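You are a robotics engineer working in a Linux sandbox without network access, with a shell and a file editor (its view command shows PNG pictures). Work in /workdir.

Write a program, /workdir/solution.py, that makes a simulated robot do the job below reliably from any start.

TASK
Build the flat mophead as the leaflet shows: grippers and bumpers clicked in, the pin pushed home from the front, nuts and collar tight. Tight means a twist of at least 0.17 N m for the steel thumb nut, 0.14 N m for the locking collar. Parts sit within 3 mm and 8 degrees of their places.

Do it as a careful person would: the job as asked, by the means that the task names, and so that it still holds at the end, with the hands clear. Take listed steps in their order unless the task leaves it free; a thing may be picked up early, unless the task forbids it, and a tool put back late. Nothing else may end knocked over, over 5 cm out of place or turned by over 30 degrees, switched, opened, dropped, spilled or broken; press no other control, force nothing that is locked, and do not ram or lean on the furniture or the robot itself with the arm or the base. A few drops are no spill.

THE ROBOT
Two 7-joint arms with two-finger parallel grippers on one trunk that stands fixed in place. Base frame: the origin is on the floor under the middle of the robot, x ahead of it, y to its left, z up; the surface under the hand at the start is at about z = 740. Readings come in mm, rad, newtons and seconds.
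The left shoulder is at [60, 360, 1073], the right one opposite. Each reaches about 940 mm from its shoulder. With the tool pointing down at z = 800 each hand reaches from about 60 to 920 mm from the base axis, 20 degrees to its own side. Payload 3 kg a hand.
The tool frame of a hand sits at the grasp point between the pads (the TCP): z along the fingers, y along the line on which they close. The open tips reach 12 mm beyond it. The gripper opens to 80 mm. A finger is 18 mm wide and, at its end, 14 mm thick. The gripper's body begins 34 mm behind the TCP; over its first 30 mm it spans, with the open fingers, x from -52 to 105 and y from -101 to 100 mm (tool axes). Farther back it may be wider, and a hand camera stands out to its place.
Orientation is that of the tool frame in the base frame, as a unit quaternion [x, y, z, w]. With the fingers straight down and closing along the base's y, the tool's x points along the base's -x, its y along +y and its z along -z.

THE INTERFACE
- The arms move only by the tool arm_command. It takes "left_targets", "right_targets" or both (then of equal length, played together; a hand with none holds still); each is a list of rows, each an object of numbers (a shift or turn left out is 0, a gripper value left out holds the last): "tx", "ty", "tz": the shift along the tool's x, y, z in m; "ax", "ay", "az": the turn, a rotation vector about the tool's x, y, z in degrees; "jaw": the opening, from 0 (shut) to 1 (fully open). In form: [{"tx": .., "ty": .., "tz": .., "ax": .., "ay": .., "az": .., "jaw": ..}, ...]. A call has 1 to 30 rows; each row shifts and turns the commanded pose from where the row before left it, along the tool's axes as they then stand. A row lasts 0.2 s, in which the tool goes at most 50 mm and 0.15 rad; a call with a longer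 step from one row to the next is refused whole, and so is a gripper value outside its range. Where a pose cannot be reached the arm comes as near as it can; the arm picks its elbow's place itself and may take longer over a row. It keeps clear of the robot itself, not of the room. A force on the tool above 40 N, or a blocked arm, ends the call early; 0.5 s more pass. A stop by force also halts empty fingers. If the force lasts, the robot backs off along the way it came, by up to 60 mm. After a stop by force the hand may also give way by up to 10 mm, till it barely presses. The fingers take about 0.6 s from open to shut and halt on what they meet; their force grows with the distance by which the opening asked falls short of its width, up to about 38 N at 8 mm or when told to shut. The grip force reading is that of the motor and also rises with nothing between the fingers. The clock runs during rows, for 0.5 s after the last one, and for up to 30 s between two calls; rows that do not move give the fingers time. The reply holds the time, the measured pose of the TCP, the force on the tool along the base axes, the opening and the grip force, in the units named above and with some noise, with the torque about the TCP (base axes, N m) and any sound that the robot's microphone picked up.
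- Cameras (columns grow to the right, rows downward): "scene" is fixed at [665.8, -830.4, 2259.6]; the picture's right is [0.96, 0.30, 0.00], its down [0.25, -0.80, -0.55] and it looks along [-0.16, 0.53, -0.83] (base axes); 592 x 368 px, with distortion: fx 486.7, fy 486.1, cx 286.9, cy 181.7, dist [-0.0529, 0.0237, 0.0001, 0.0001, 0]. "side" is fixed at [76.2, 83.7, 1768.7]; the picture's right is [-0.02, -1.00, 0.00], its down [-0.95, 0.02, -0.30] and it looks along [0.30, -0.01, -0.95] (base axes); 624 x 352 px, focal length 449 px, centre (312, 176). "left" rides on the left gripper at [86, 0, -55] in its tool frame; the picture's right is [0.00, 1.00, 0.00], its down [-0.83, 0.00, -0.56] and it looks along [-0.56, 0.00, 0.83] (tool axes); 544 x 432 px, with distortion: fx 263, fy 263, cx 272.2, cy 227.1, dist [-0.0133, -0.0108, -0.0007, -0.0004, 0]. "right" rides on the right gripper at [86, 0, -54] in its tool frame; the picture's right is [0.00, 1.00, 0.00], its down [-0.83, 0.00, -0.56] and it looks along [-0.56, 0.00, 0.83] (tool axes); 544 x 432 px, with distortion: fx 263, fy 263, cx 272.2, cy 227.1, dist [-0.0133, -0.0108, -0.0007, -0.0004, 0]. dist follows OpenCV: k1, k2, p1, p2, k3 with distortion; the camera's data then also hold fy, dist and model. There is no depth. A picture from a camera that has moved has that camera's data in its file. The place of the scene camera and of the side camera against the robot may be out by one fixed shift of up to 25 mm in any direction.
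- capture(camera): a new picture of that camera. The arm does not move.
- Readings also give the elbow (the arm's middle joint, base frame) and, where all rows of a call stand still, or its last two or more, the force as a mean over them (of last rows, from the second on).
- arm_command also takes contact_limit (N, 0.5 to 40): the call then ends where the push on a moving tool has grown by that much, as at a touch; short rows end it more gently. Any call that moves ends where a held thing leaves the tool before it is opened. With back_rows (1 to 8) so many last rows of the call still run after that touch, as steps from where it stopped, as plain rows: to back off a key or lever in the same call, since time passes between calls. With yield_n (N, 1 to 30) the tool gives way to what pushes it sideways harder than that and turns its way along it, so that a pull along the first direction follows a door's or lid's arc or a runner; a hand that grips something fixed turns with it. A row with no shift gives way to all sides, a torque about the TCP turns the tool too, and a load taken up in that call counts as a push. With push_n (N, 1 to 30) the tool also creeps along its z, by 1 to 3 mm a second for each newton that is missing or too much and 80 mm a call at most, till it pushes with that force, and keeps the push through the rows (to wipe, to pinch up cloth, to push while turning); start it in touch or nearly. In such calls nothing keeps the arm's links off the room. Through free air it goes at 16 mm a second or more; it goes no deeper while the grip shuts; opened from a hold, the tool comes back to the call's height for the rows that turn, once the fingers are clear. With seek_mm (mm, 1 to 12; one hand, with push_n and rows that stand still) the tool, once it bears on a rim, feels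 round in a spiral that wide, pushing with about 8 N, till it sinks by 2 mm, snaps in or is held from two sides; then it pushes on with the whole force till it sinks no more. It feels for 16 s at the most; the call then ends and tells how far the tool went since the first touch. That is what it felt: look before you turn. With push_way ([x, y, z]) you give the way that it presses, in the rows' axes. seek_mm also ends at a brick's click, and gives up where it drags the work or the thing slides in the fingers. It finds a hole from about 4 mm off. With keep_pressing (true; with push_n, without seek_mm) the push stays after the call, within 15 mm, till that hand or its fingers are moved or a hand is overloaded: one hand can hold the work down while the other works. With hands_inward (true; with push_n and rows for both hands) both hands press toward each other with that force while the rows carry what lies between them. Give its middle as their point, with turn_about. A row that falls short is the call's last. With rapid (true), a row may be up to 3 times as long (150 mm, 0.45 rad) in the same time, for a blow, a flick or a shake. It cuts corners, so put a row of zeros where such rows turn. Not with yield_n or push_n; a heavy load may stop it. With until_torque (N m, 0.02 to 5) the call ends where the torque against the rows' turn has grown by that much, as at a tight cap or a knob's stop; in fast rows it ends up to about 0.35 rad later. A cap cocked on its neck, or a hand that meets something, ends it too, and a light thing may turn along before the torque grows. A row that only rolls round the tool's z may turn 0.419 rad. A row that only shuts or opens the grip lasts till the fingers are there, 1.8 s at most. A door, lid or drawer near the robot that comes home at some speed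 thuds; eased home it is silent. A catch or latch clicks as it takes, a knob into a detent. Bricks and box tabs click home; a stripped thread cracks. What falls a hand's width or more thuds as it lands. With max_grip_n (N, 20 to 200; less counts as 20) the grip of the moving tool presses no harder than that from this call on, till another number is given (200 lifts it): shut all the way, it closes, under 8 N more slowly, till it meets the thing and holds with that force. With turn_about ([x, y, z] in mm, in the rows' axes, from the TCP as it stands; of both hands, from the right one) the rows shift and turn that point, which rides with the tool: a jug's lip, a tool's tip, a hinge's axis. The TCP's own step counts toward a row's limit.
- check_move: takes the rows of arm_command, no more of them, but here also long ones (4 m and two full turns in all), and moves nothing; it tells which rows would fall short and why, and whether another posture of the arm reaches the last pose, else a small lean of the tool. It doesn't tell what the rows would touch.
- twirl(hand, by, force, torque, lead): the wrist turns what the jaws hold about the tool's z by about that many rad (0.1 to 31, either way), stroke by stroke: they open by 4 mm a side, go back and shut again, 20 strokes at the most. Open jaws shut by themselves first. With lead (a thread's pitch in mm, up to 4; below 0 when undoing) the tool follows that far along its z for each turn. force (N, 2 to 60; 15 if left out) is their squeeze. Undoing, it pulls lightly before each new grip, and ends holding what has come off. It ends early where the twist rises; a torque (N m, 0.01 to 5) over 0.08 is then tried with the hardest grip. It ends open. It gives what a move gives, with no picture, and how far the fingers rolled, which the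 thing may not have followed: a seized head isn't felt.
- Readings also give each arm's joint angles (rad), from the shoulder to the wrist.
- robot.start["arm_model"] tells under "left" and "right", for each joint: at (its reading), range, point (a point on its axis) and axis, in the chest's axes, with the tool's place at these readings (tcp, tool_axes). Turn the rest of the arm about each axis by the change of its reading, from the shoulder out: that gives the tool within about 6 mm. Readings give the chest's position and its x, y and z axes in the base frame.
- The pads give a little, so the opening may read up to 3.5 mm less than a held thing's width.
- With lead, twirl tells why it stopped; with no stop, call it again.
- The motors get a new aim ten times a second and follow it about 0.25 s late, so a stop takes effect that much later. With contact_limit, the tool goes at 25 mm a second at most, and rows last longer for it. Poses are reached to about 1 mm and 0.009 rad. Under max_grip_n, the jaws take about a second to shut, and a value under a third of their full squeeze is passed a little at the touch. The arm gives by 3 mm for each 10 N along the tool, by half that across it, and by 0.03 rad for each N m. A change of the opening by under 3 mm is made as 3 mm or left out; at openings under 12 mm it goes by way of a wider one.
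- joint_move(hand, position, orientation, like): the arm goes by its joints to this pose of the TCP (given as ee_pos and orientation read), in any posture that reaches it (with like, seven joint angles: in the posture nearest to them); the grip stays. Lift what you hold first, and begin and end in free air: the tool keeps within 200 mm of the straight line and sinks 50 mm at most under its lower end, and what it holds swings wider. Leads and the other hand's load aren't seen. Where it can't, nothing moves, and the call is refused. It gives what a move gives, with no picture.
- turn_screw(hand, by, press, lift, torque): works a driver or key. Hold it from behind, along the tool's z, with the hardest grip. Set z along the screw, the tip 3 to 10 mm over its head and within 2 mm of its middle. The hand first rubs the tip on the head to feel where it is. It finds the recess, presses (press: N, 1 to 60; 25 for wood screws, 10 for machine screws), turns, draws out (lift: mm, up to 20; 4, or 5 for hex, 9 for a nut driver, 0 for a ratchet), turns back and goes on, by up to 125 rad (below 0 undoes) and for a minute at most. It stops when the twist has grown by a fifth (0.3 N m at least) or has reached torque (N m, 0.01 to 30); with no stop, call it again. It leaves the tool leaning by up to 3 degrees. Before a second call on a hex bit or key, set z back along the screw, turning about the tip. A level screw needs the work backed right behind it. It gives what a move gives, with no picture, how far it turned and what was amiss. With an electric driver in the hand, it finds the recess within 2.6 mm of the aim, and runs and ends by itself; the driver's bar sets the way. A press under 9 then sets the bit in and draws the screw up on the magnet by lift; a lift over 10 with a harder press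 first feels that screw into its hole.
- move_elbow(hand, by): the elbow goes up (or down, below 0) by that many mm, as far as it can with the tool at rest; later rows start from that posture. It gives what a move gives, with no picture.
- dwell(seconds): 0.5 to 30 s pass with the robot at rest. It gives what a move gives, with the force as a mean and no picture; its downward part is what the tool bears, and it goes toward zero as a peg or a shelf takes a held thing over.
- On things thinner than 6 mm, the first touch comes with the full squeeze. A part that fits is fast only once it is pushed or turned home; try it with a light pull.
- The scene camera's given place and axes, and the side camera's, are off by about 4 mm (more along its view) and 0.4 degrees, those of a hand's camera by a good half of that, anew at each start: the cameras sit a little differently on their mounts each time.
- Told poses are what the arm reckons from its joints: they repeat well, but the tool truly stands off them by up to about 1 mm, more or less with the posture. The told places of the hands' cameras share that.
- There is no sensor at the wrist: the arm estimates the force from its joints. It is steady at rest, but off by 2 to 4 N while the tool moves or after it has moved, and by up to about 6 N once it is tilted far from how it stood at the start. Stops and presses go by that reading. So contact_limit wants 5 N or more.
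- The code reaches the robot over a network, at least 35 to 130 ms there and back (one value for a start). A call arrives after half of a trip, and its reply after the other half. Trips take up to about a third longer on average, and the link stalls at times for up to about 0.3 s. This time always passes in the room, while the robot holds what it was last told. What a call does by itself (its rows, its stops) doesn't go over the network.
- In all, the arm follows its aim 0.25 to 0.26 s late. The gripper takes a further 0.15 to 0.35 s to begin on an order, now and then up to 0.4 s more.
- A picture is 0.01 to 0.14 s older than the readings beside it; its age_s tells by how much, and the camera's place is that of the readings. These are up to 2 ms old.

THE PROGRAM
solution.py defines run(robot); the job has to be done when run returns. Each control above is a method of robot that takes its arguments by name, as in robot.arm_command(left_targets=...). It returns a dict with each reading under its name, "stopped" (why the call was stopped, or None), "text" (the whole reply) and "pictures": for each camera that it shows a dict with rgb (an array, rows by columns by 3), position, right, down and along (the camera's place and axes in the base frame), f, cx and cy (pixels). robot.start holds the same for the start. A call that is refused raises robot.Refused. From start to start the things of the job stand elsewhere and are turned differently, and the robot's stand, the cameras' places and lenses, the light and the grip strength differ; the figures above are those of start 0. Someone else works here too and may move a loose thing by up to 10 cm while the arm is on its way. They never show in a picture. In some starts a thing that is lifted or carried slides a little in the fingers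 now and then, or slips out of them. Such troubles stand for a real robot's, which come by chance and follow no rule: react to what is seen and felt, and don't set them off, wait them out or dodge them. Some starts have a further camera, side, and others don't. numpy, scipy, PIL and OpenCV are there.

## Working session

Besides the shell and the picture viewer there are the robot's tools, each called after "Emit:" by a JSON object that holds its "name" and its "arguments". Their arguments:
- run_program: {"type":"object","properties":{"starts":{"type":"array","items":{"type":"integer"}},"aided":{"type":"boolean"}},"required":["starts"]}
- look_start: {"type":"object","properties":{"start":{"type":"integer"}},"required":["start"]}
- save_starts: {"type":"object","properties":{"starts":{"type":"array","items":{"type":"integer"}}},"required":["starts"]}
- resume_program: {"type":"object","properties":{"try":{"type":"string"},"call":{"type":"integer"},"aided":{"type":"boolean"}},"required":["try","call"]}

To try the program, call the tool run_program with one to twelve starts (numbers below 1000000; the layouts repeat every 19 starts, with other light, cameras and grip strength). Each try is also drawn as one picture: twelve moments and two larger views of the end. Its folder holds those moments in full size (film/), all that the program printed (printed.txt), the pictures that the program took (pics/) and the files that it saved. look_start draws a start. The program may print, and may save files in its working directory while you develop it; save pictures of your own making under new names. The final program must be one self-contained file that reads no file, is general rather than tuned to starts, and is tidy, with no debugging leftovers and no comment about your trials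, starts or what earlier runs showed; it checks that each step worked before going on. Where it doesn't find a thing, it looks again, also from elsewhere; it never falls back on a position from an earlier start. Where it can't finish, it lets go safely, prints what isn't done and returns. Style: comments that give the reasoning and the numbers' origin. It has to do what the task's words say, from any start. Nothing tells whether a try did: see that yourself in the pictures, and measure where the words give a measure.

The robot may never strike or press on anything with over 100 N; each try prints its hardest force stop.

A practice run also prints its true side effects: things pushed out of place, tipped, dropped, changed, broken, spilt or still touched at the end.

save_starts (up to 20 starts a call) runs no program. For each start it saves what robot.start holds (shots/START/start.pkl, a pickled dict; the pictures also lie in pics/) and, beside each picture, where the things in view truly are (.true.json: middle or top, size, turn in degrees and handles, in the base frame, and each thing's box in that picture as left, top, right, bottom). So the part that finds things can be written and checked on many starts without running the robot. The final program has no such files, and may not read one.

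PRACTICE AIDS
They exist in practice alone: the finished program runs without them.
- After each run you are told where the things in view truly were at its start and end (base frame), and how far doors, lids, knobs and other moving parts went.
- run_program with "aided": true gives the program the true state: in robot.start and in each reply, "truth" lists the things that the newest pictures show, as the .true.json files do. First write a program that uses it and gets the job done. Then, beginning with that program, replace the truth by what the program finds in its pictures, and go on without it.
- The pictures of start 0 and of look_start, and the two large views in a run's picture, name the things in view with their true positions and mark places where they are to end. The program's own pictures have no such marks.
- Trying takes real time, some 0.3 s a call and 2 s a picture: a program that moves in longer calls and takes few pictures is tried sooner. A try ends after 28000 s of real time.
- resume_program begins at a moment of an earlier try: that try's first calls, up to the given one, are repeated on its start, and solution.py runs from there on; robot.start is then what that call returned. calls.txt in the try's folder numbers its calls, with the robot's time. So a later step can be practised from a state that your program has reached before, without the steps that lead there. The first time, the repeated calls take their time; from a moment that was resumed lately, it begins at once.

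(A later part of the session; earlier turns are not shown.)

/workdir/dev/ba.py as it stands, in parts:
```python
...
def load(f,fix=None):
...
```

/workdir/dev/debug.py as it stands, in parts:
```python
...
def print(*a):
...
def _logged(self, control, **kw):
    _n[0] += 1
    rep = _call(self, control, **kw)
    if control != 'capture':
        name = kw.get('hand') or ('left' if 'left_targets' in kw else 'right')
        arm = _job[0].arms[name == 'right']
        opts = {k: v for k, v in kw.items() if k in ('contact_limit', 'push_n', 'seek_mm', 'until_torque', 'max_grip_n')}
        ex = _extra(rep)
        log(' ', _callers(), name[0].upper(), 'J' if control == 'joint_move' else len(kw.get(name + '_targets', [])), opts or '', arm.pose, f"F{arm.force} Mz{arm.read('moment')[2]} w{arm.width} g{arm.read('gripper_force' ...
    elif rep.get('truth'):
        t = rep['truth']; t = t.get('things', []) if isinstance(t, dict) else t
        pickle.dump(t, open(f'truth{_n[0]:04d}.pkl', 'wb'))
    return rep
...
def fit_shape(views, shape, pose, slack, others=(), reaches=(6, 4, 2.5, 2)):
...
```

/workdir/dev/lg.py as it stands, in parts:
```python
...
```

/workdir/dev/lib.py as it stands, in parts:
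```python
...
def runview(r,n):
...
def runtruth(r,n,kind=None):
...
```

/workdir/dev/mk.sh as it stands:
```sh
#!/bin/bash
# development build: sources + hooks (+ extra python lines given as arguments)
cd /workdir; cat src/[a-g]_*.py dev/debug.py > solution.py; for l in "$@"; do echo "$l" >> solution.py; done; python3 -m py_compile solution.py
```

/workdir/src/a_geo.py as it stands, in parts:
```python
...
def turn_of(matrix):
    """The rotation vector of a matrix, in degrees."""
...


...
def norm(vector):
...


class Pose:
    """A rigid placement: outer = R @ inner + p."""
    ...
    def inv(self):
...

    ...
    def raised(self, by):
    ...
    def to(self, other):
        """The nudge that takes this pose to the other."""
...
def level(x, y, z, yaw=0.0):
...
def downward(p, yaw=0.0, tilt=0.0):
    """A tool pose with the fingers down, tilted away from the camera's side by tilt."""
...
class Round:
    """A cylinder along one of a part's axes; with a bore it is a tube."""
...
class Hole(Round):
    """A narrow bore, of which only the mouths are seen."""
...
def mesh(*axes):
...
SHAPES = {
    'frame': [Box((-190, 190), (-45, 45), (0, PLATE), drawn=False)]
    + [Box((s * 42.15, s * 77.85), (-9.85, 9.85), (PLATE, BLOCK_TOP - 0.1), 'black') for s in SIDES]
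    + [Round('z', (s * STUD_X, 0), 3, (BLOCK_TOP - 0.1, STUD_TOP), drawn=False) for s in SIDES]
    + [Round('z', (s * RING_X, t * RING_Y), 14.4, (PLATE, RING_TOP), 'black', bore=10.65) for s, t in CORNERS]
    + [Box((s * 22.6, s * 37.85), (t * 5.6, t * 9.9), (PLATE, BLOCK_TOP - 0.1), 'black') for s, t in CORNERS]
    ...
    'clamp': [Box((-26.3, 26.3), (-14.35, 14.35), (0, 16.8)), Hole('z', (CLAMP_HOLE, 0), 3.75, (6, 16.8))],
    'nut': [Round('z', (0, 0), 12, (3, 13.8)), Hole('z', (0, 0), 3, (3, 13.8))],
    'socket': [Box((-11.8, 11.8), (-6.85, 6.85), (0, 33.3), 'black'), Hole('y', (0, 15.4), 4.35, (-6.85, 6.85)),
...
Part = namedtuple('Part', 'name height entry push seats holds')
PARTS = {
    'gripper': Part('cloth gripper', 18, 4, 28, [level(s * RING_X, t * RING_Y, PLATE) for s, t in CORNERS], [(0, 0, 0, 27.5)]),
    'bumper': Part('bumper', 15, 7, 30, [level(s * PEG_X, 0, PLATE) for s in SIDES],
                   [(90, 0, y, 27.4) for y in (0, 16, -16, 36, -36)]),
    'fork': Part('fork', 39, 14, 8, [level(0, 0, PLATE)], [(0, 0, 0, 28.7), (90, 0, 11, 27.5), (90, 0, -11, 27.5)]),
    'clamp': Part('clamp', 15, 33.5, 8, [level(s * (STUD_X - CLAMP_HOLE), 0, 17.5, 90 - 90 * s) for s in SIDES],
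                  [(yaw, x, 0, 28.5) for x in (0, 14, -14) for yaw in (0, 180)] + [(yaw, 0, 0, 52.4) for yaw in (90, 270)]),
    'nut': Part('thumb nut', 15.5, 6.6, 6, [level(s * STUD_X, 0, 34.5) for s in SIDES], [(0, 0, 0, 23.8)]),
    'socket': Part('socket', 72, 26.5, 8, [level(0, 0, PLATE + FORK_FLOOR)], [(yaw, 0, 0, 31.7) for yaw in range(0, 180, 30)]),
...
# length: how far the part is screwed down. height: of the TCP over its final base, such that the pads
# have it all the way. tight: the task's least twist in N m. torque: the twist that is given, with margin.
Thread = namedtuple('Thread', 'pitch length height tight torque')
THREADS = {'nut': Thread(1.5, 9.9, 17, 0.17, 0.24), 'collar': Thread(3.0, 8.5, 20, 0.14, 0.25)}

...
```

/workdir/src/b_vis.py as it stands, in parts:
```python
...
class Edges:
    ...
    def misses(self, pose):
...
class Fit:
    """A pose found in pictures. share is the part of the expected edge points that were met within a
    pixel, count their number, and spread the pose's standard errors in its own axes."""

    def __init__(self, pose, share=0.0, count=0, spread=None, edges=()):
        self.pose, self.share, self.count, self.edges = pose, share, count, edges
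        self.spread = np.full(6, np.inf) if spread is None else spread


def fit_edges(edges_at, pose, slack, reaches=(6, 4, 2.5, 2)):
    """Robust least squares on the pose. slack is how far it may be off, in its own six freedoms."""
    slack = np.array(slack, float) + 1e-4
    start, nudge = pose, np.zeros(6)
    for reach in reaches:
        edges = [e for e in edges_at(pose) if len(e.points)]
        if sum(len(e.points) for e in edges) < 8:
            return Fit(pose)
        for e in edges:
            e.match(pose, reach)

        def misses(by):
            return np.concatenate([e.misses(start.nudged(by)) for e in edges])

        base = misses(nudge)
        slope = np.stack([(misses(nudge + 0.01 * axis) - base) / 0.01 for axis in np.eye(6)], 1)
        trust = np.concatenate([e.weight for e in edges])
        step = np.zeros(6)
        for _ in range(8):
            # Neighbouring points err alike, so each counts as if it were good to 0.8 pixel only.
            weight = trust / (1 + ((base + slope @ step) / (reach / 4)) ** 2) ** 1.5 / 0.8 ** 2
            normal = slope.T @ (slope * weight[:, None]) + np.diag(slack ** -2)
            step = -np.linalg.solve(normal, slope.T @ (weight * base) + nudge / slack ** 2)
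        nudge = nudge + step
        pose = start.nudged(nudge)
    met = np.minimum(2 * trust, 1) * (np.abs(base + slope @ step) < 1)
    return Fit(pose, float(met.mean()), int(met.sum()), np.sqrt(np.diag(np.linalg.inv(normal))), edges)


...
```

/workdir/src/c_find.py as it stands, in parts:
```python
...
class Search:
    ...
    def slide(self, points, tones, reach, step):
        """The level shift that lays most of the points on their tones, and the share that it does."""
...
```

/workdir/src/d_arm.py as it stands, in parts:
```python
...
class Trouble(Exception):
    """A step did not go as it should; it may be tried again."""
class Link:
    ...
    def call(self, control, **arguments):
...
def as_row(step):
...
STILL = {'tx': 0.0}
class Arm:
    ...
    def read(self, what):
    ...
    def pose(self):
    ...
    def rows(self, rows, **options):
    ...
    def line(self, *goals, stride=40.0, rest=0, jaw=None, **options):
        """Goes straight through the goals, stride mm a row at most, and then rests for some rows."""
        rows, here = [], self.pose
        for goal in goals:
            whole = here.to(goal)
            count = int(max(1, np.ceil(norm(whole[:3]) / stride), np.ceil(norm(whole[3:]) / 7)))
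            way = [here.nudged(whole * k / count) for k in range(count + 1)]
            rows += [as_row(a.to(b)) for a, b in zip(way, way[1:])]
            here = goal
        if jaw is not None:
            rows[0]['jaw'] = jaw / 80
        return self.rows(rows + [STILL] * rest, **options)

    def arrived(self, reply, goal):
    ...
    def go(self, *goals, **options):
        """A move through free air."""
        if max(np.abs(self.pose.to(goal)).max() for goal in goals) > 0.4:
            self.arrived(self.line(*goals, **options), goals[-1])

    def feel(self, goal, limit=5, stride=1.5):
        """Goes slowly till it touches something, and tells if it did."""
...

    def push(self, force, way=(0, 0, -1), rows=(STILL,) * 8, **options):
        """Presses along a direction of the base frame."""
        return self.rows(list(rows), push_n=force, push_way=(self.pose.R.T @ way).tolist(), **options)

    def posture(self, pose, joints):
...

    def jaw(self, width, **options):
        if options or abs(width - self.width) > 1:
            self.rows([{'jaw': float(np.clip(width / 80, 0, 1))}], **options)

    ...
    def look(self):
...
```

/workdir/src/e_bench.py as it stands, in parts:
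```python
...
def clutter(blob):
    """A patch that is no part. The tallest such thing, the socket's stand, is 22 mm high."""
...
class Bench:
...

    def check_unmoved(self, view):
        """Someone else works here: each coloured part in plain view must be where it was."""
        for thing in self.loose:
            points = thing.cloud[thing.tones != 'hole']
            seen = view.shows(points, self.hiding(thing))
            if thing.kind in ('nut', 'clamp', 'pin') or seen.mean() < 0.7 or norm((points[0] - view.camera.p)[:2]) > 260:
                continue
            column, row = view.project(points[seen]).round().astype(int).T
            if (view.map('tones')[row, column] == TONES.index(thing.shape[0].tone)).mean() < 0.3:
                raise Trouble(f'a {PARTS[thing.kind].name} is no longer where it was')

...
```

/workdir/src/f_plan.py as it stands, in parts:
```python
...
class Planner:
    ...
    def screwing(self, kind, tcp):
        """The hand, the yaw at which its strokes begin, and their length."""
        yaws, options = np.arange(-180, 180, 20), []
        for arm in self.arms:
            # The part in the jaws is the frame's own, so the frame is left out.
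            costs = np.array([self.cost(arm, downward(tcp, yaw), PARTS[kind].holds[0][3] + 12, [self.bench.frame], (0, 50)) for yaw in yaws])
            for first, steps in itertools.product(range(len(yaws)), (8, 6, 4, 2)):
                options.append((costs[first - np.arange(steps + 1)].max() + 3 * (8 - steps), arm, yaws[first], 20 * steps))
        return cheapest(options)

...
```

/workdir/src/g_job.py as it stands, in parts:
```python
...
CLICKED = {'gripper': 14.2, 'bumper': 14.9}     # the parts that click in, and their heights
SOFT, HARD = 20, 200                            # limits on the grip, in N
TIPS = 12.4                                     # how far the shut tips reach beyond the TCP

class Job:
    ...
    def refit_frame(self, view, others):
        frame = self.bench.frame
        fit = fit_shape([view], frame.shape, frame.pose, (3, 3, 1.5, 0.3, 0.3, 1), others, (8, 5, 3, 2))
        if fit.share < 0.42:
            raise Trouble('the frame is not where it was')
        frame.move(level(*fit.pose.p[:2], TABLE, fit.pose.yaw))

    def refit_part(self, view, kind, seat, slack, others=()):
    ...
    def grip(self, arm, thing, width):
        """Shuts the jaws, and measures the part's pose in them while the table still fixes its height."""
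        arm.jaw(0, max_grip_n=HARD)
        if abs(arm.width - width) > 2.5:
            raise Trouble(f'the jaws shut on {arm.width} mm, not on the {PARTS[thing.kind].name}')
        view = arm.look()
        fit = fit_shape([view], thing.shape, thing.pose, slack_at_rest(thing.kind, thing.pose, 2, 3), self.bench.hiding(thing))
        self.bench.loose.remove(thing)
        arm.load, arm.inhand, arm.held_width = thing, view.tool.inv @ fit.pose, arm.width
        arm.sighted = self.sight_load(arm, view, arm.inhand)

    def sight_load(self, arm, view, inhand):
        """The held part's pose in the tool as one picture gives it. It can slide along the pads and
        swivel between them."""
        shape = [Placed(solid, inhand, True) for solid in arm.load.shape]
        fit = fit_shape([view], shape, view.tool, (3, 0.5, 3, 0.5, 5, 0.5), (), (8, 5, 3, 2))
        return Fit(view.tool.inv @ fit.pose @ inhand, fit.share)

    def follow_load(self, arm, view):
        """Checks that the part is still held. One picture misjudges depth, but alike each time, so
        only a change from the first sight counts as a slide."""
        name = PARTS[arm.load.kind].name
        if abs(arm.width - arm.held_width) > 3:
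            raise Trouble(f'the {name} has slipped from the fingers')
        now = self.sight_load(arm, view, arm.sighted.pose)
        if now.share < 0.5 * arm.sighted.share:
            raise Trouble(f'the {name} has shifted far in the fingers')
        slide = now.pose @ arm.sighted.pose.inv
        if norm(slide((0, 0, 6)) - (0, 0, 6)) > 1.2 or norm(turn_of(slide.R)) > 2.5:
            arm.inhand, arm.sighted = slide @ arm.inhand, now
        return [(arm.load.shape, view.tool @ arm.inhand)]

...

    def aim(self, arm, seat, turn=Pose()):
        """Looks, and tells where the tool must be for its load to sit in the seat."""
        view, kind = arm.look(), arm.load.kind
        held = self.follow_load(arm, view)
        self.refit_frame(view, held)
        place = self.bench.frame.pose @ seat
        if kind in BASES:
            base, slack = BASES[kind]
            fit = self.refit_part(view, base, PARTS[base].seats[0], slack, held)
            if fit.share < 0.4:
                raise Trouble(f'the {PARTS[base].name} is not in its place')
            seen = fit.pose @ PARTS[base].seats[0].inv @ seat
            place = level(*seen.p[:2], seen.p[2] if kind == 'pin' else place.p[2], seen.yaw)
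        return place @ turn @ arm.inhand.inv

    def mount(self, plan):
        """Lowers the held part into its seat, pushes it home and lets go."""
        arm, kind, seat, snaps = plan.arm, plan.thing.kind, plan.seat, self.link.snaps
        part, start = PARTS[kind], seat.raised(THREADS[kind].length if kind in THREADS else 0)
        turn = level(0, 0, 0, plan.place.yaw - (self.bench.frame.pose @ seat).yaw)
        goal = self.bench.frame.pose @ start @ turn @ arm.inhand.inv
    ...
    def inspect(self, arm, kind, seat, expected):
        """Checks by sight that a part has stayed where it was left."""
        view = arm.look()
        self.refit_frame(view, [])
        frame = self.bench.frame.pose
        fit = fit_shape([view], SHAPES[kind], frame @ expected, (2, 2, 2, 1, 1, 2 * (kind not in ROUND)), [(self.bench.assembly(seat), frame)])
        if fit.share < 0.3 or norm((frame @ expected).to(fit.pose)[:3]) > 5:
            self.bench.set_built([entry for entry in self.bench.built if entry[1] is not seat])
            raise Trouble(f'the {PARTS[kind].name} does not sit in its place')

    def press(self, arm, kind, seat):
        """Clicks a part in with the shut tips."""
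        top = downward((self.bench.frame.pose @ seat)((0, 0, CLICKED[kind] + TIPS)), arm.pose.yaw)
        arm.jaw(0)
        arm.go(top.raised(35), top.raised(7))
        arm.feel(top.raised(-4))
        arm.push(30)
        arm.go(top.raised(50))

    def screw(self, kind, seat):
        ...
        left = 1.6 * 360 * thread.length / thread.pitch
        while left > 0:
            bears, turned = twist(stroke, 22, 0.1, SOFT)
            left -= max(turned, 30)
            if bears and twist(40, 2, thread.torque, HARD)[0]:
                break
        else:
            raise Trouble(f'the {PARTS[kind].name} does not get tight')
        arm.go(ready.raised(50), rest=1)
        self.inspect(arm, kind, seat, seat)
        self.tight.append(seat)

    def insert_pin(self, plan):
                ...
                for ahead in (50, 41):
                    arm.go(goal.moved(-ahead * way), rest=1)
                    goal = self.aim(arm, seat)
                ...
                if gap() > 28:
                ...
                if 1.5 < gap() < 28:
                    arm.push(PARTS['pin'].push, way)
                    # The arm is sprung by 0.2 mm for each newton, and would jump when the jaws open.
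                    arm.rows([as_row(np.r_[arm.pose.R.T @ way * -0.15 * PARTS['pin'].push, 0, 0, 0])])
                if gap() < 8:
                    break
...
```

```bash
cd /workdir && grep -h -i -B1 -A3 "rolled\|twist" runs/0[12]*/printed.txt | cut -c1-330 | head -70
```

```text
[0.62 0.44 0.   2.29 0.   0.42 0.61]
twirl: t416.2 (490.1, -52.8, 800.3; yaw -0.5, lean 0.4) F[-0.4  0.5  1.2] M[-0.05 -0.07  0.04] w37.6 g0.0 fingers rolled: 6.301 | strokes: 4
    fingers rolled: 6.301 | strokes: 4
[ 0.65  0.44 -0.02  2.28  0.02  0.43  0.62]
twirl: t446.7 (490.1, -53.4, 799.4; yaw -1.7, lean 0.6) F[ 0.  -0.5  0.3] M[ 0.   -0.12  0.08] w37.6 g0.0 fingers rolled: 6.301 | strokes: 4
    fingers rolled: 6.301 | strokes: 4
[ 0.67  0.44 -0.05  2.28  0.05  0.43  0.61]
twirl: t476.6 (489.0, -54.1, 799.1; yaw -3.4, lean 0.9) F[0.9 0.6 0.5] M[-0.14  0.14  0.23] w37.6 g0.1 fingers rolled: 6.301 | strokes: 4
    fingers rolled: 6.301 | strokes: 4
[ 0.71  0.44 -0.08  2.28  0.08  0.44  0.62]
twirl: t506.8 (489.5, -54.2, 798.5; yaw -5.0, lean 0.9) F[0.9 0.  1.4] M[-0.03  0.19  0.14] w37.6 g0.1 fingers rolled: 6.301 | strokes: 4
    fingers rolled: 6.301 | strokes: 4
[ 0.74  0.45 -0.11  2.28  0.09  0.44  0.65]
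--
centre: t508.2 (489.2, -54.6, 789.7; yaw -0.2, lean 0.5) F[-0.7  0.8  1.2] M[-0.06  0.07  0.24] w37.6 g0.2 
twirl: t548.4 (489.0, -55.1, 789.4; yaw 23.5, lean 0.4) F[1.8 0.  0.5] M[-0.11  0.26  0.02] w38.0 g0.0 fingers rolled: 9.006 | strokes: 5
    fingers rolled: 9.006 | strokes: 5
nut (489.9, -55.4, 773.9; yaw -0.0, lean 0.0) 0.7899268865585327 [0.34 0.16 0.26 0.   0.   0.  ]
twirl: t606.0 (487.0, -55.8, 790.0; yaw -43.5, lean 0.5) F[-0.2  0.3 -0.5] M[-0.09  0.12 -0.04] w37.6 g0.1 fingers rolled: 7.069 | strokes: 8 | stopped: the twist at the wrist rose to the torque asked for
    fingers rolled: 7.069 | strokes: 8 | stopped: the twist at the wrist rose to the torque asked for
nut (488.0, -56.2, 773.6; yaw 0.0, lean 0.0) 0.7091314196586609 [0.3  0.28 0.28 0.   0.   0.  ]
time_s: 606.0
left_ee_pos: [411.7, 435.1, 1020.8]
--
stops so far: 3, the hardest at 46 N
fingers rolled: 7.069
strokes: 8
stopped: the twist at the wrist rose to the torque asked for
--
     [('frame', [487.0, 8.0, 766.0], -90.0), ('b nut', [487.0, -56.0, 781.0], -26.0), ('b nut', [416.0, -343.0, 747.0], 142.0)]
twirl 0.17: t621.9 (487.2, -56.0, 790.3; yaw -14.4, lean 0.0) F[ 0.7 -0.3  0.2] M[-0.01  0.24  0.07] w38.0 g0.2 fingers rolled: 0.192 | strokes: 2 | stopped: the twist at the wrist rose to the torque asked for
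     [('frame', [486.0, 9.0, 766.0], -90.0), ('b nut', [487.0, -55.0, 781.0], -27.0), ('b nut', [416.0, -343.0, 747.0], 142.0)]
twirl 0.25: t632.6 (487.8, -56.2, 790.0; yaw -86.1, lean 0.2) F[-0.3 -0.3  0.3] M[0.08 0.12 0.1 ] w38.3 g0.1 fingers rolled: 1.501 | strokes: 2
     [('frame', [486.0, 9.0, 766.0], -90.0), ('b nut', [486.0, -55.0, 781.0], -27.0), ('b nut', [416.0, -343.0, 747.0], 142.0)]
twirl 0.35: t644.4 (486.5, -56.9, 790.3; yaw -86.1, lean 0.4) F[ 0.5  1.  -0.4] M[-0.1   0.15  0.1 ] w38.3 g0.1 fingers rolled: 1.501 | strokes: 2
     [('frame', [486.0, 8.0, 766.0], -90.0), ('b nut', [486.0, -56.0, 781.0], -28.0), ('b nut', [416.0, -343.0, 747.0], 142.0)]
twirl 0.5: t656.1 (486.3, -57.9, 790.0; yaw -85.7, lean 0.4) F[-0.3 -0.6  0. ] M[0.03 0.06 0.02] w38.6 g0.3 fingers rolled: 1.501 | strokes: 2
     [('frame', [486.0, 8.0, 766.0], -90.0), ('b nut', [486.0, -56.0, 781.0], -28.0), ('b nut', [416.0, -343.0, 747.0], 142.0)]
twirl 0.7: t667.7 (486.0, -58.1, 790.3; yaw -85.9, lean 0.2) F[ 0.3  0.3 -0.9] M[-0.04 -0.01  0.09] w38.3 g0.1 fingers rolled: 1.501 | strokes: 2
     [('frame', [486.0, 7.0, 766.0], -90.0), ('b nut', [485.0, -57.0, 781.0], -28.0), ('b nut', [416.0, -343.0, 747.0], 142.0)]
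twirl 1.0: t679.1 (485.5, -58.6, 790.3; yaw -85.9, lean 0.1) F[ 1.1 -0.7  0.2] M[0.09 0.25 0.02] w38.3 g0.1 fingers rolled: 1.501 | strokes: 2
     [('frame', [486.0, 7.0, 766.0], -91.0), ('b nut', [485.0, -57.0, 781.0], -29.0), ('b nut', [416.0, -343.0, 747.0], 142.0)]
--
    touch [('frame', [490.0, 9.0, 766.0], -90.0, 0), (' fork', [489.0, 9.0, 772.0], 90.0, 0), ('ocket', [489.0, 8.0, 816.0], 90.0, 0), ('t pin', [481.0, 8.0, 784.0], -77.0, 79), ('ollar', [490.0, 8.0, 866.0], 98.0, 0)]
twirl: t790.0 (490.4, 7.8, 872.3; yaw -0.9, lean 0.6) F[0.4 0.2 0.7] M[0.1  0.13 0.18] w60.1 g0.0 fingers rolled: 6.301 | strokes: 4
     [('frame', [490.0, 9.0, 766.0], -90.0, 0), (' fork', [490.0, 9.0, 772.0], 89.0, 0), ('ocket', [490.0, 8.0, 816.0], 87.0, 0), ('t pin', [481.0, 8.0, 784.0], -77.0, 79), ('ollar', [490.0, 8.0, 863.0], 98.0, 0)]
twirl: t821.1 (490.2, 6.8, 870.5; yaw -1.7, lean 1.1) F[0.5 0.3 0.2] M[0.02 0.2  0.13] w59.7 g0.1 fingers rolled: 6.301 | strokes: 4
     [('frame', [490.0, 9.0, 766.0], -90.0, 0), (' fork', [490.0, 9.0, 772.0], 89.0, 0), ('ocket', [490.0, 9.0, 816.0], 87.0, 0), ('t pin', [481.0, 8.0, 784.0], -77.0, 79), ('ollar', [490.0, 9.0, 860.0], 101.0, 0)]
twirl: t860.1 (490.8, 6.7, 868.6; yaw 52.4, lean 1.1) F[ 0.1 -0.2 -0.4] M[0.21 0.09 0.19] w58.4 g0.0 fingers rolled: 5.568 | strokes: 5 | stopped: the twist at the wrist rose to the torque asked for
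     [('frame', [490.0, 9.0, 766.0], -90.0, 0), (' fork', [490.0, 9.0, 772.0], 89.0, 0), ('ocket', [490.0, 9.0, 816.0], 89.0, 0), ('t pin', [481.0, 8.0, 784.0], -77.0, 79), ('ollar', [490.0, 9.0, 857.0], 100.0, 0)]
--
twirl 0.2: t868.1 (490.0, 8.3, 865.7; yaw 15.2, lean 0.5) F[ 1.   0.6 -0.6] M[0.12 0.07 0.17] w58.7 g0.0 fingers rolled: 0.14 | strokes: 2 | stopped: the twist at the wrist rose to the torque asked for
     [('frame', [490.0, 9.0, 766.0], -90.0), ('ocket', [489.0, 9.0, 816.0], 88.0), ('ollar', [489.0, 9.0, 857.0], 95.0)]
twirl 0.25: t883.9 (490.2, 8.5, 866.4; yaw 13.7, lean 0.2) F[1.3 1.9 0.2] M[-0.1   0.08  0.16] w60.1 g0.0 fingers rolled: 0.175 | strokes: 2 | stopped: the twist at the wrist rose to the torque asked for
     [('frame', [490.0, 9.0, 766.0], -90.0), ('ocket', [490.0, 9.0, 816.0], 87.0), ('ollar', [490.0, 9.0, 857.0], 94.0)]
twirl 0.3: t899.6 (489.9, 8.9, 866.3; yaw 13.7, lean 0.2) F[ 0.8 -0.7 -0.4] M[0.14 0.01 0.06] w60.1 g0.2 fingers rolled: 0.175 | strokes: 2 | stopped: the twist at the wrist rose to the torque asked for
     [('frame', [490.0, 9.0, 766.0], -90.0), ('ocket', [489.0, 9.0, 816.0], 88.0), ('ollar', [489.0, 9.0, 857.0], 95.0)]
twirl 0.4: t915.4 (490.1, 7.8, 866.4; yaw 7.6, lean 0.2) F[ 0.1 -1.  -0.2] M[0.15 0.06 0.03] w60.4 g0.0 fingers rolled: 0.262 | strokes: 2 | stopped: the twist at the wrist rose to the torque asked for
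     [('frame', [490.0, 9.0, 766.0], -90.0), ('ocket', [490.0, 9.0, 816.0], 88.0), ('ollar', [490.0, 9.0, 857.0], 94.0)]
twirl 0.5: t924.5 (489.5, 8.2, 866.1; yaw -4.4, lean 0.1) F[ 0.1 -0.9 -0.3] M[ 0.11  0.16 -0.01] w60.4 g0.0 fingers rolled: 0.593 | strokes: 1
     [('frame', [490.0, 9.0, 766.0], -90.0), ('ocket', [490.0, 8.0, 816.0], 89.0), ('ollar', [490.0, 8.0, 857.0], 96.0)]
twirl 0.7: t933.6 (490.9, 8.4, 866.3; yaw -4.2, lean 0.3) F[0.  0.5 0.2] M[-0.03  0.22  0.09] w60.4 g0.1 fingers rolled: 0.593 | strokes: 1
     [('frame', [490.0, 9.0, 766.0], -90.0), ('ocket', [490.0, 9.0, 816.0], 90.0), ('ollar', [490.0, 9.0, 857.0], 96.0)]
```

```bash
cd /workdir && python3 dev/lg.py 29 20 62 "" 200 | grep -v "FIT"; python3 dev/lg.py 29 0 330 "PRINT|seek|push_n" 220; tail -2 runs/029_start11/calls.txt
```

```text
20 survey R J (440.9 -369.5 1034.8 -0.1 20.1) F[1. 0.6 0.1] Mz0.18 w79.9
20 SURVEY frame (498.5 7.5 740.0 -86.1 0.0) leaf (715.0 -5.0 740.0 -88.5 0.0) ((305.0) (-492.5) (512.5)) {1: (537.5)} [(socket (656.5 -36.9 740.0 175.4 0.0)) (fork (550.6 406.1 740.0 141.3 0.0)) (bumper 
20 fix [(array([-3.48 -0.8  4.3 ]) array([-0.31 -0.1  4.87] dtype=float32)) (array([-1.38 -2.47 -5.76]) array([-0.38 -0.13 4.92] dtype=float32))]
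20 STEP (gripper 1)
20 PLAN gripper (gripper (6.1) left grasp (453.5 267.9 758.0 -60.0 0.0) w 27.5 seat (-124.0 24.0 10.0 -0.0 0.0) tool (514.1 132.9 768.0 -41.1 0.0))
21 travel L J (453.5 267.7 873.0 -60.1 0.1) F[-0.8 0.9 0.4] Mz-0.04 w79.9
22 take L 1 (453.5 267.9 872.8 -60.0 0.1) F[-1.3 1. 0.5] Mz-0.01 w39.9
24 take L 3 (454.1 268.2 803.3 -60.0 0.1) F[-1.6 -0.2 0.1] Mz0.07 w39.9
26 take L 2 (454.7 268.3 787.7 -60.0 0.1) F[-2. -0.5 2.2] Mz0.09 w39.9
27 take L 8 {cl: 8} (454.9 268.3 758.8 -60.0 0.4) F[-1.9 -0.2 0.7] Mz0.0 w39.9
28 grip L 1 {mg: 200} (454.9 268.6 758.8 -60.0 0.4) F[-1.8 -0.1 0.5] Mz0.0 w27.4
30 take L 2 (454.6 268.7 808.6 -60.0 0.4) F[-1.1 -0.4 -1.6] Mz-0.08 w27.4
31 travel L J (514.8 132.6 818.0 -41.2 0.5) F[-1.2 1.3 -0.3] Mz-0.17 w27.4
32 travel L 1 (513.8 133.1 817.8 -41.2 0.4) F[-0.9 0.1 0.2] Mz-0.14 w27.4
34 mount L 2 (515.6 132.1 782.0 -41.2 0.4) F[-1.7 -0.4 0.9] Mz0.05 w27.4
36 lower L 3 (515.4 133.4 775.9 -41.2 0.4) F[-0.6 -1.3 1.7] Mz0.06 w27.4
37 lower L 8 {cl: 5} (516.3 132.7 772.2 -41.2 0.4) F[-1.1 -0.2 0.7] Mz-0.06 w27.4 STOP5 touch
38 lower L 8 {push_n: 28 seek_mm: 4} (515.0 133.5 768.6 -41.1 0.7) F[-3.6 -1.1 2.7] Mz0.05 w27.4 the left tool went since the first touch: [-1.3 0.6 -3.7] | heard: snap | STOP8 it sank and bears again or
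39 let_go L 1 (515.7 134.1 768.6 -41.1 0.7) F[-1.8 -1.1 -0.1] Mz0.03 w37.6
40 mount L 3 (515.3 133.8 818.6 -41.1 0.8) F[ 0.5 -1.2 0.3] Mz-0.13 w37.6
41 STEP (gripper 2)
41 PLAN gripper (gripper (7.4) left grasp (454.9 339.7 758.0 -30.0 0.0) w 27.5 seat (-124.0 -24.0 10.0 -0.0 0.0) tool (467.5 129.6 768.0 -41.2 0.0))
42 travel L J (454.3 340.3 873.1 -30.2 0.4) F[-0.5 -1.5 1.4] Mz-0.02 w37.6
43 travel L 1 (455.4 339.2 873.0 -29.9 0.1) F[-1.9 0.4 1.1] Mz-0.06 w37.6
44 take L 1 (455.3 339.2 873.0 -29.9 0.2) F[-1.8 -0.3 1.1] Mz-0.06 w40.6
46 take L 3 (455.1 340.5 803.0 -29.9 0.3) F[-0.6 0 1.3] Mz0.01 w40.6
48 take L 2 (455.8 339.3 788.3 -30.0 0.2) F[-0.9 -0.7 1.7] Mz0.09 w40.6
49 take L 8 {cl: 8} (456.6 340.0 757.7 -30.0 0.2) F[-0.9 -0.3 2. ] Mz0.22 w40.6
50 grip L 1 {mg: 200} (456.6 340.0 757.8 -30.0 0.3) F[-0.8 -0.1 1.8] Mz0.2 w27.4
52 take L 2 (456.9 339.4 807.0 -30.1 0.1) F[-1.1 -0.1 0.3] Mz0.02 w27.4
53 travel L J (468.9 129.9 816.4 -41.0 0.3) F[-1.1 -1.6 0.1] Mz0.09 w27.4
54 travel L 1 (468.1 128.1 817.4 -41.5 0.5) F[-1.7 -0.4 0.4] Mz0.1 w27.4
55 PRINT slide gripper [-0.84 0.05 0.8 ] [-0.06 -1.2 0 ]
56 mount L 2 (467.6 130.4 782.6 -41.0 1.3) F[-0.9 0.8 0.4] Mz-0.02 w27.4
58 lower L 3 (468.4 129.4 775.6 -41.0 1.9) F[-1.9 -0.2 1.5] Mz0.02 w27.4
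59 lower L 8 {cl: 5} (468.5 129.5 769.0 -41.5 1.8) F[-1.6 0.5 1.7] Mz0.03 w27.4 STOP7 touch
60 lower L 8 {push_n: 28} (468.2 129.4 767.7 -41.4 1.4) F[-8.4 6.4 27.9] Mz0.03 w27.4 heard: snap
61 let_go L 1 (468.1 129.3 767.7 -41.5 1.2) F[-0.7 -1. 1. ] Mz0.03 w37.6
62 mount L 3 (468.2 129.8 808.1 -41.5 1.7) F[-0.2 -0.6 0 ] Mz-0.06 w37.6
62 PRINT Trouble: the left hand was held up: out of reach.
38 lower L 8 {push_n: 28 seek_mm: 4} (515.0 133.5 768.6 -41.1 0.7) F[-3.6 -1.1 2.7] Mz0.05 w27.4 the left tool went since the first touch: [-1.3 0.6 -3.7] | heard: snap | STOP8 it sank and bears again or is held from two si
55 PRINT slide gripper [-0.84 0.05 0.8 ] [-0.06 -1.2 0 ]
60 lower L 8 {push_n: 28} (468.2 129.4 767.7 -41.4 1.4) F[-8.4 6.4 27.9] Mz0.03 w27.4 heard: snap
62 PRINT Trouble: the left hand was held up: out of reach.
104 lower R 8 {push_n: 28} (531.4 -116.5 767.7 49.0 0.3) F[-9.4 -5.9 27.8] Mz0.14 w27.7 heard: snap
106 PRINT Trouble: the right hand was held up: out of reach.
147 lower L 8 {push_n: 28} (484.3 -118.0 768.1 -131.1 0.1) F[-8.8 10.6 29.3] Mz0.09 w27.7 heard: snap
149 PRINT Trouble: the left hand was held up: out of reach.
191 lower R 8 {push_n: 30} (511.3 -168.7 765.1 4.1 0.3) F[-7. -5. 27.7] Mz0.31 w27.4 heard: snap
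193 PRINT Trouble: the right hand was held up: out of reach.
233 lower L 8 {push_n: 30} (488.5 183.0 765.4 3.7 0.3) F[-9.1 3.3 27.7] Mz0.12 w27.4 heard: snap
235 PRINT Trouble: the left hand was held up: out of reach.
278 lower L 8 {push_n: 8 seek_mm: 4} (500.3 6.5 789.1 -86.1 0.2) F[-1.4 0.5 2.7] Mz0.13 w28.7 the left tool went since the first touch: [1.1 -1.3 -14.3] | STOP8 it sank and bears again or is held from two sides
299 lower L 8 {push_n: 8 seek_mm: 4} (502.5 -43.6 773.0 -86.4 0.2) F[-0.2 0.5 2.7] Mz0.18 w28.4 the left tool went since the first touch: [-1.4 -0.1 -7.0] | STOP8 it sank and bears again or is held from two sides
323 lower R 8 {push_n: 8 seek_mm: 4} (496.0 57.7 772.4 94.5 0.3) F[ 1.6 -0.4 0.7] Mz0.24 w28.4 the right tool went since the first touch: [-1.8 0.5 -6.9] | STOP8 it sank and bears again or is held from two sides
500 818.5 s joint_move
501 818.6 s capture
```

```bash
cd /workdir && python3 - <<'EOF'
import re
def sub(path, old, new, count=1):
    s=open(path).read()
    assert s.count(old)>=1, (path, old)
    assert count!=1 or s.count(old)==1, ('many', path, old)
    open(path,'w').write(s.replace(old,new))
A,B,C,D,E,F,G=[f'src/{n}.py' for n in ('a_geo','b_vis','c_find','d_arm','e_bench','f_plan','g_job')]
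sub(A,"'nut': [Round('z', (0, 0), 12, (3, 13.8)), Hole('z', (0, 0), 3, (3, 13.8))],","'nut': [Round('z', (0, 0), 12, (4, 13.9)), Hole('z', (0, 0), 3.25, (4, 13.9))],")
sub(A,"Part('thumb nut', 15.5, 6.6, 6,","Part('thumb nut', 15.5, 10.5, 6,")
sub(A,"""# have it all the way. tight: the task's least twist in N m. torque: the twist that is given, with margin.
Thread = namedtuple('Thread', 'pitch length height tight torque')
THREADS = {'nut': Thread(1.5, 9.9, 17, 0.17, 0.24), 'collar': Thread(3.0, 8.5, 20, 0.14, 0.25)}""",
"""# have it all the way. tight: the task's least twist in N m.
Thread = namedtuple('Thread', 'pitch length height tight')
THREADS = {'nut': Thread(1.5, 6.0, 17, 0.17), 'collar': Thread(3.0, 8.5, 20, 0.14)}""")
sub(D,'''        """A move through free air."""
        if max(np.abs(self.pose.to(goal)).max() for goal in goals) > 0.4:
            self.arrived(self.line(*goals, **options), goals[-1])
''','''        """A move through free air. Rows count from the commanded pose, which the tool may not have had."""
        if max(np.abs(self.pose.to(goal)).max() for goal in goals) > 0.4:
            reply = self.line(*goals, **options)
            if not reply['stopped'] and norm(self.pose.p - goals[-1].p) > 3:
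                reply = self.line(goals[-1], **options)
            self.arrived(reply, goals[-1])
''')
sub(D,'''    def push(self, force, way=(0, 0, -1), rows=(STILL,) * 8, **options):
        """Presses along a direction of the base frame."""
        return self.rows(list(rows), push_n=force, push_way=(self.pose.R.T @ way).tolist(), **options)
''','''    def push(self, force, way=(0, 0, -1), **options):
        """Presses along a direction of the base frame."""
        way = self.pose.R.T @ way
        self.rows([STILL] * 8, push_n=force, push_way=way.tolist(), **options)
        if not options:
            # A plain push leaves the commanded pose ahead of the tool, by what the arm has given.
            self.rows([as_row(np.r_[-force * way * (0.15, 0.15, 0.3), 0, 0, 0])])
''')
sub(B,'''    """A pose found in pictures. share is the part of the expected edge points that were met within a
    pixel, count their number, and spread the pose's standard errors in its own axes."""

    def __init__(self, pose, share=0.0, count=0, spread=None, edges=()):
        self.pose, self.share, self.count, self.edges = pose, share, count, edges
        self.spread = np.full(6, np.inf) if spread is None else spread
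''','''    """A pose found in pictures. count edge points should show, and share of them were met within a pixel."""

    def __init__(self, pose, share=0.0, edges=()):
        self.pose, self.share, self.edges = pose, share, edges
        self.count = sum(len(e.points) for e in edges)
''')
sub(B,"return Fit(pose, float(met.mean()), int(met.sum()), np.sqrt(np.diag(np.linalg.inv(normal))), edges)","return Fit(pose, float(met.mean()), edges)")
sub(E,'''    def check_unmoved(self, view):
        """Someone else works here: each coloured part in plain view must be where it was."""''','''    def check_unmoved(self, view):
        """Someone else works here: each coloured part in plain view of an empty hand must be where it was."""''')
sub(G,'''        fit = fit_shape([view], frame.shape, frame.pose, (3, 3, 1.5, 0.3, 0.3, 1), others, (8, 5, 3, 2))
        if fit.share < 0.42:
''','''        fit = fit_shape([view], frame.shape, frame.pose, (3, 3, 1.5, 0.3, 0.3, 1), others, (8, 5, 3, 2))
        if fit.count < 40:
            return      # too little of it is in view to tell anything
        if fit.share < 0.42:
''')
sub(G,'''        return Fit(view.tool.inv @ fit.pose @ inhand, fit.share)
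''','''        return Fit(view.tool.inv @ fit.pose @ inhand, fit.share, fit.edges)
''')
sub(G,'''        """Checks that the part is still held. One picture misjudges depth, but alike each time, so
        only a change from the first sight counts as a slide."""''','''        """Checks that the part is still held. One picture misjudges depth, so only a plain shift of
        the outline from where it was first seen counts as a slide."""''')
sub(G,'''        if norm(slide((0, 0, 6)) - (0, 0, 6)) > 1.2 or norm(turn_of(slide.R)) > 2.5:
''','''        if any(np.abs(e.misses(view.tool @ slide) - e.misses(view.tool)).max() > 2.5 for e in now.edges):
''')
sub(G,'''        view = arm.look()
        self.follow_load(arm, view)
        self.bench.check_unmoved(view)
        goal = place @ arm.inhand.inv
        arm.go(goal.raised(25))
        arm.feel(goal.raised(5), 8, 4) or arm.feel(goal.raised(-4))
        if arm.pose.p[2] > goal.p[2] + 7:
            raise''','''        self.follow_load(arm, arm.look())
        goal = place @ arm.inhand.inv
        arm.feel(goal.raised(5), 8, 4) or arm.feel(goal.raised(-4))
        if arm.pose.p[2] > goal.p[2] + 7:
            self.bench.fixed.append(clutter(place.p[:2] + mesh((-20, 20), (-20, 20))))
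            raise''')
sub(G,'''    def aim(self, arm, seat, turn=Pose()):
        """Looks, and tells where the tool must be for its load to sit in the seat."""
        view, kind = arm.look(), arm.load.kind
        held = self.follow_load(arm, view)
        self.refit_frame(view, held)
''','''    def locate(self, view, kind, seat, held=()):
        """Where a seat truly is, by what it belongs to."""
        self.refit_frame(view, held)
''')
sub(G,'''        return place @ turn @ arm.inhand.inv
''','''        return place

    def aim(self, arm, seat, turn=Pose()):
        """Looks, and tells where the tool must be for its load to sit in the seat."""
        view = arm.look()
        return self.locate(view, arm.load.kind, seat, self.follow_load(arm, view)) @ turn @ arm.inhand.inv
''')
s=open(G).read()
a=s.index("        self.refit_frame(view, [])\n        fits = [fit_shape([view], SHAPES[kind], (self.bench.frame.pose @ seat).raised(up)")
b=s.index("        arm.go(ready.raised(50), rest=1)\n        self.inspect(arm, kind, seat, seat)")
s=s[:a]+'''        ready = downward(self.locate(view, kind, seat).raised(thread.height).p, yaw)
        arm.go(ready.raised(25))
        if arm.feel(ready, 8, 4) and arm.pose.p[2] > tcp[2] + 3:
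            raise Trouble(f'the fingers do not pass round the {PARTS[kind].name}')

        def twist(angle, torque):
            """One stroke at a time, so that the hand stays where it has room. Tells if the torque was met."""
            reply = self.link.call('twirl', hand=arm.name, by=np.radians(angle), torque=torque, lead=thread.pitch)
            arm.go(ready)
            return 'torque asked' in (reply['stopped'] or '')

        if not any(twist(stroke, thread.tight) for _ in range(int(2 * 360 * thread.length / thread.pitch / stroke))):
            raise Trouble(f'the {PARTS[kind].name} does not get tight')
        # Half as much again for margin, or as much as the pads can give before they slip.
        twist(30, 1.6 * thread.tight)
'''+s[b:]
s=s.replace("""                    arm.push(PARTS['pin'].push, way)
                    # The arm is sprung by 0.2 mm for each newton, and would jump when the jaws open.
                    arm.rows([as_row(np.r_[arm.pose.R.T @ way * -0.15 * PARTS['pin'].push, 0, 0, 0])])
""","""                    arm.push(PARTS['pin'].push, way)
""")
s=s.replace("SOFT, HARD = 20, 200                            # limits on the grip, in N\n","").replace("arm.jaw(0, max_grip_n=HARD)","arm.jaw(0)")
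open(G,'w').write(s)
sub(F,"itertools.product(range(len(yaws)), (8, 6, 4, 2)):","itertools.product(range(len(yaws)), (5, 4, 2)):")
sub(F,"+ 3 * (8 - steps), arm","+ 3 * (5 - steps), arm")
sub(D,'''    def jaw(self, width, **options):
        if options or abs(width - self.width) > 1:
            self.rows([{'jaw': float(np.clip(width / 80, 0, 1))}], **options)''','''    def jaw(self, width):
        if abs(width - self.width) > 1:
            self.rows([{'jaw': float(np.clip(width / 80, 0, 1))}])''')
sub('dev/debug.py',"if k in ('contact_limit', 'push_n', 'seek_mm', 'until_torque', 'max_grip_n')}","if k in ('contact_limit', 'push_n', 'seek_mm', 'by', 'torque')}")
sub('dev/debug.py',"or 'seek_mm' in kw else","or 'seek_mm' in kw or control == 'twirl' else")
EOF
grep -n "spread\|\.count" src/*.py | head; grep -n "jaw=" src/*.py
cat > dev/w5.py <<'EOF'
exec(open('/workdir/dev/lib.py').read())
for n in (330,332,365,367):
    v=runview(29,n); T=runtruth(29,n,'nut'); 
    t=min(T,key=lambda t:norm(np.array(t['middle'][:2])-v.tool.p[:2])); P=level(*t['middle'][:2],740)
    f=fit_shape([v],SHAPES['nut'],P,(4,4,1,0,0,0),(),(8,5,3,2)); print(n,t['middle'],f.pose,round(f.share,2),f.count)
EOF
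python3 dev/w5.py
```

```text
src/b_vis.py:155:        self.count = sum(len(e.points) for e in edges)
src/c_find.py:21:            self.tones[k][self._spread(k, flat) | self.silhouette(k, *view.hand[0][:2], 3)] = HIDDEN
src/c_find.py:24:    def _spread(self, k, marks):
src/c_find.py:35:        return self._spread(k, near)
src/g_job.py:81:        if fit.count < 40:
src/d_arm.py:114:    def line(self, *goals, stride=40.0, rest=0, jaw=None, **options):Traceback (most recent call last):
  File "/workdir/dev/w5.py", line 4, in <module>
    t=min(T,key=lambda t:norm(np.array(t['middle'][:2])-v.tool.p[:2])); P=level(*t['middle'][:2],740)
  File "/workdir/dev/w5.py", line 4, in <lambda>
    t=min(T,key=lambda t:norm(np.array(t['middle'][:2])-v.tool.p[:2])); P=level(*t['middle'][:2],740)
                                       ~^^^^^^^^^^
KeyError: 'middle'
```

```bash
cd /workdir && python3 - <<'EOF'
exec(open('/workdir/dev/lib.py').read())
print(runtruth(29,330,'nut'))
EOF
python3 - <<'EOF'
s=open('/workdir/src/d_arm.py').read()
s=s.replace("rest=0, jaw=None, **options","rest=0, **options").replace("""        if jaw is not None:
            rows[0]['jaw'] = jaw / 80
""","")
open('/workdir/src/d_arm.py','w').write(s)
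EOF
```

```text
[{'name': 'steel thumb nut', 'centre': [400.0, -122.0, 747.0], 'size': [25.0, 25.0, 14.0], 'yaw': 97.0, 'tilt': 0, 'foot_top_z': [740.0, 754.0]}, {'name': 'steel thumb nut', 'centre': [416.0, -343.0, 747.0], 'size': [25.0, 25.0, 14.0], 'yaw': 142.0, 'tilt': 0, 'foot_top_z': [740.0, 754.0]}]
```

```bash
cd /workdir && sed -i "s/'middle'/'centre'/g" dev/w5.py && python3 dev/w5.py && dev/mk.sh
```

```text
330 [400.0, -122.0, 747.0] (400.5, -123.8, 739.7; yaw 0.0, lean 0.0) 0.88 63
332 [400.0, -122.0, 747.0] (400.9, -123.7, 739.5; yaw 0.0, lean 0.0) 0.87 87
365 [416.0, -343.0, 747.0] (414.8, -344.8, 739.9; yaw 0.0, lean 0.0) 0.82 63
367 [416.0, -343.0, 747.0] (415.4, -344.9, 739.6; yaw 0.0, lean 0.0) 0.8 87
```

Emit:
{"name": "run_program", "arguments": {"starts": [11], "aided": true}}

```text
start 11: the program ran to its end; ended at 1458 s after 682 calls; force stops 0; side effects: none; picture: runs/030_start11/film.png
truly, at the start (base frame, mm): bare mop frame middle [500.0, 8.0, 766.0], turned -86.0 degrees; saddle clamp middle [613.0, 186.0, 748.0], turned 28.0 degrees; saddle clamp middle [605.0, 82.0, 748.0], turned -60.0 degrees; swivel fork middle [552.0, 406.0, 762.0], turned 141.0 degrees; pole socket middle [658.0, -37.0, 788.0], turned -1.0 degrees; pivot pin middle [388.0, -49.0, 747.0], turned 113.0 degrees; cloth gripper middle [377.0, 309.0, 747.0], turned 91.0 degrees; cloth gripper middle [393.0, 174.0, 747.0], turned 121.0 degrees; cloth gripper middle [456.0, 340.0, 747.0], turned 116.0 degrees; cloth gripper middle [454.0, 268.0, 747.0], turned 112.0 degrees; end bumper middle [600.0, 313.0, 748.0], turned -91.0 degrees; steel thumb nut middle [400.0, -122.0, 747.0], turned 97.0 degrees; end bumper middle [625.0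, -303.0, 748.0], turned -105.0 degrees; steel thumb nut middle [416.0, -343.0, 747.0], turned 142.0 degrees; locking collar middle [654.0, -103.0, 751.0], turned 97.0 degrees; pin rest middle [392.0, 10.0, 747.0], turned -90.0 degrees
truly, at the end (base frame, mm): bare mop frame middle [514.0, 3.0, 766.0], turned -82.0 degrees; saddle clamp middle [520.0, -48.0, 766.0], turned -82.0 degrees; saddle clamp middle [507.0, 55.0, 766.0], turned 98.0 degrees; swivel fork middle [514.0, 4.0, 772.0], turned 98.0 degrees; pole socket middle [514.0, 4.0, 816.0], turned -82.0 degrees; pivot pin middle [507.0, 3.0, 784.0], turned -82.0 degrees; cloth gripper middle [507.0, -123.0, 758.0], turned 23.0 degrees; cloth gripper middle [554.0, -116.0, 758.0], turned 67.0 degrees; cloth gripper middle [474.0, 123.0, 758.0], turned 108.0 degrees; cloth gripper middle [521.0, 129.0, 758.0], turned 130.0 degrees; end bumper middle [491.0, 178.0, 758.0], turned -82.0 degrees; steel thumb nut middle [522.0, -60.0, 781.0], turned 102.0 degrees; end bumper middle [537.0, -171.0, 758.0], turned -82.0 degrees; steel thumb nut middle [506.0, 67.0, 781.0], turned 178.0 degrees; locking collar middle [514.0, 4.0, 857.0], turned 31.0 degrees; socket stand middle [520.0, -280.0, 751.0], turned -90.0 degrees
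[450] Trouble: the frame is not where it was.
[497] Trouble: the socket is not in its place.
[577] Trouble: the pin is not home.
[629] Trouble: the pin is not home.
[678] Trouble: the pin is not home.
[682] Not done: the last check of the pin.
[682] cpu 48 pics 147
```

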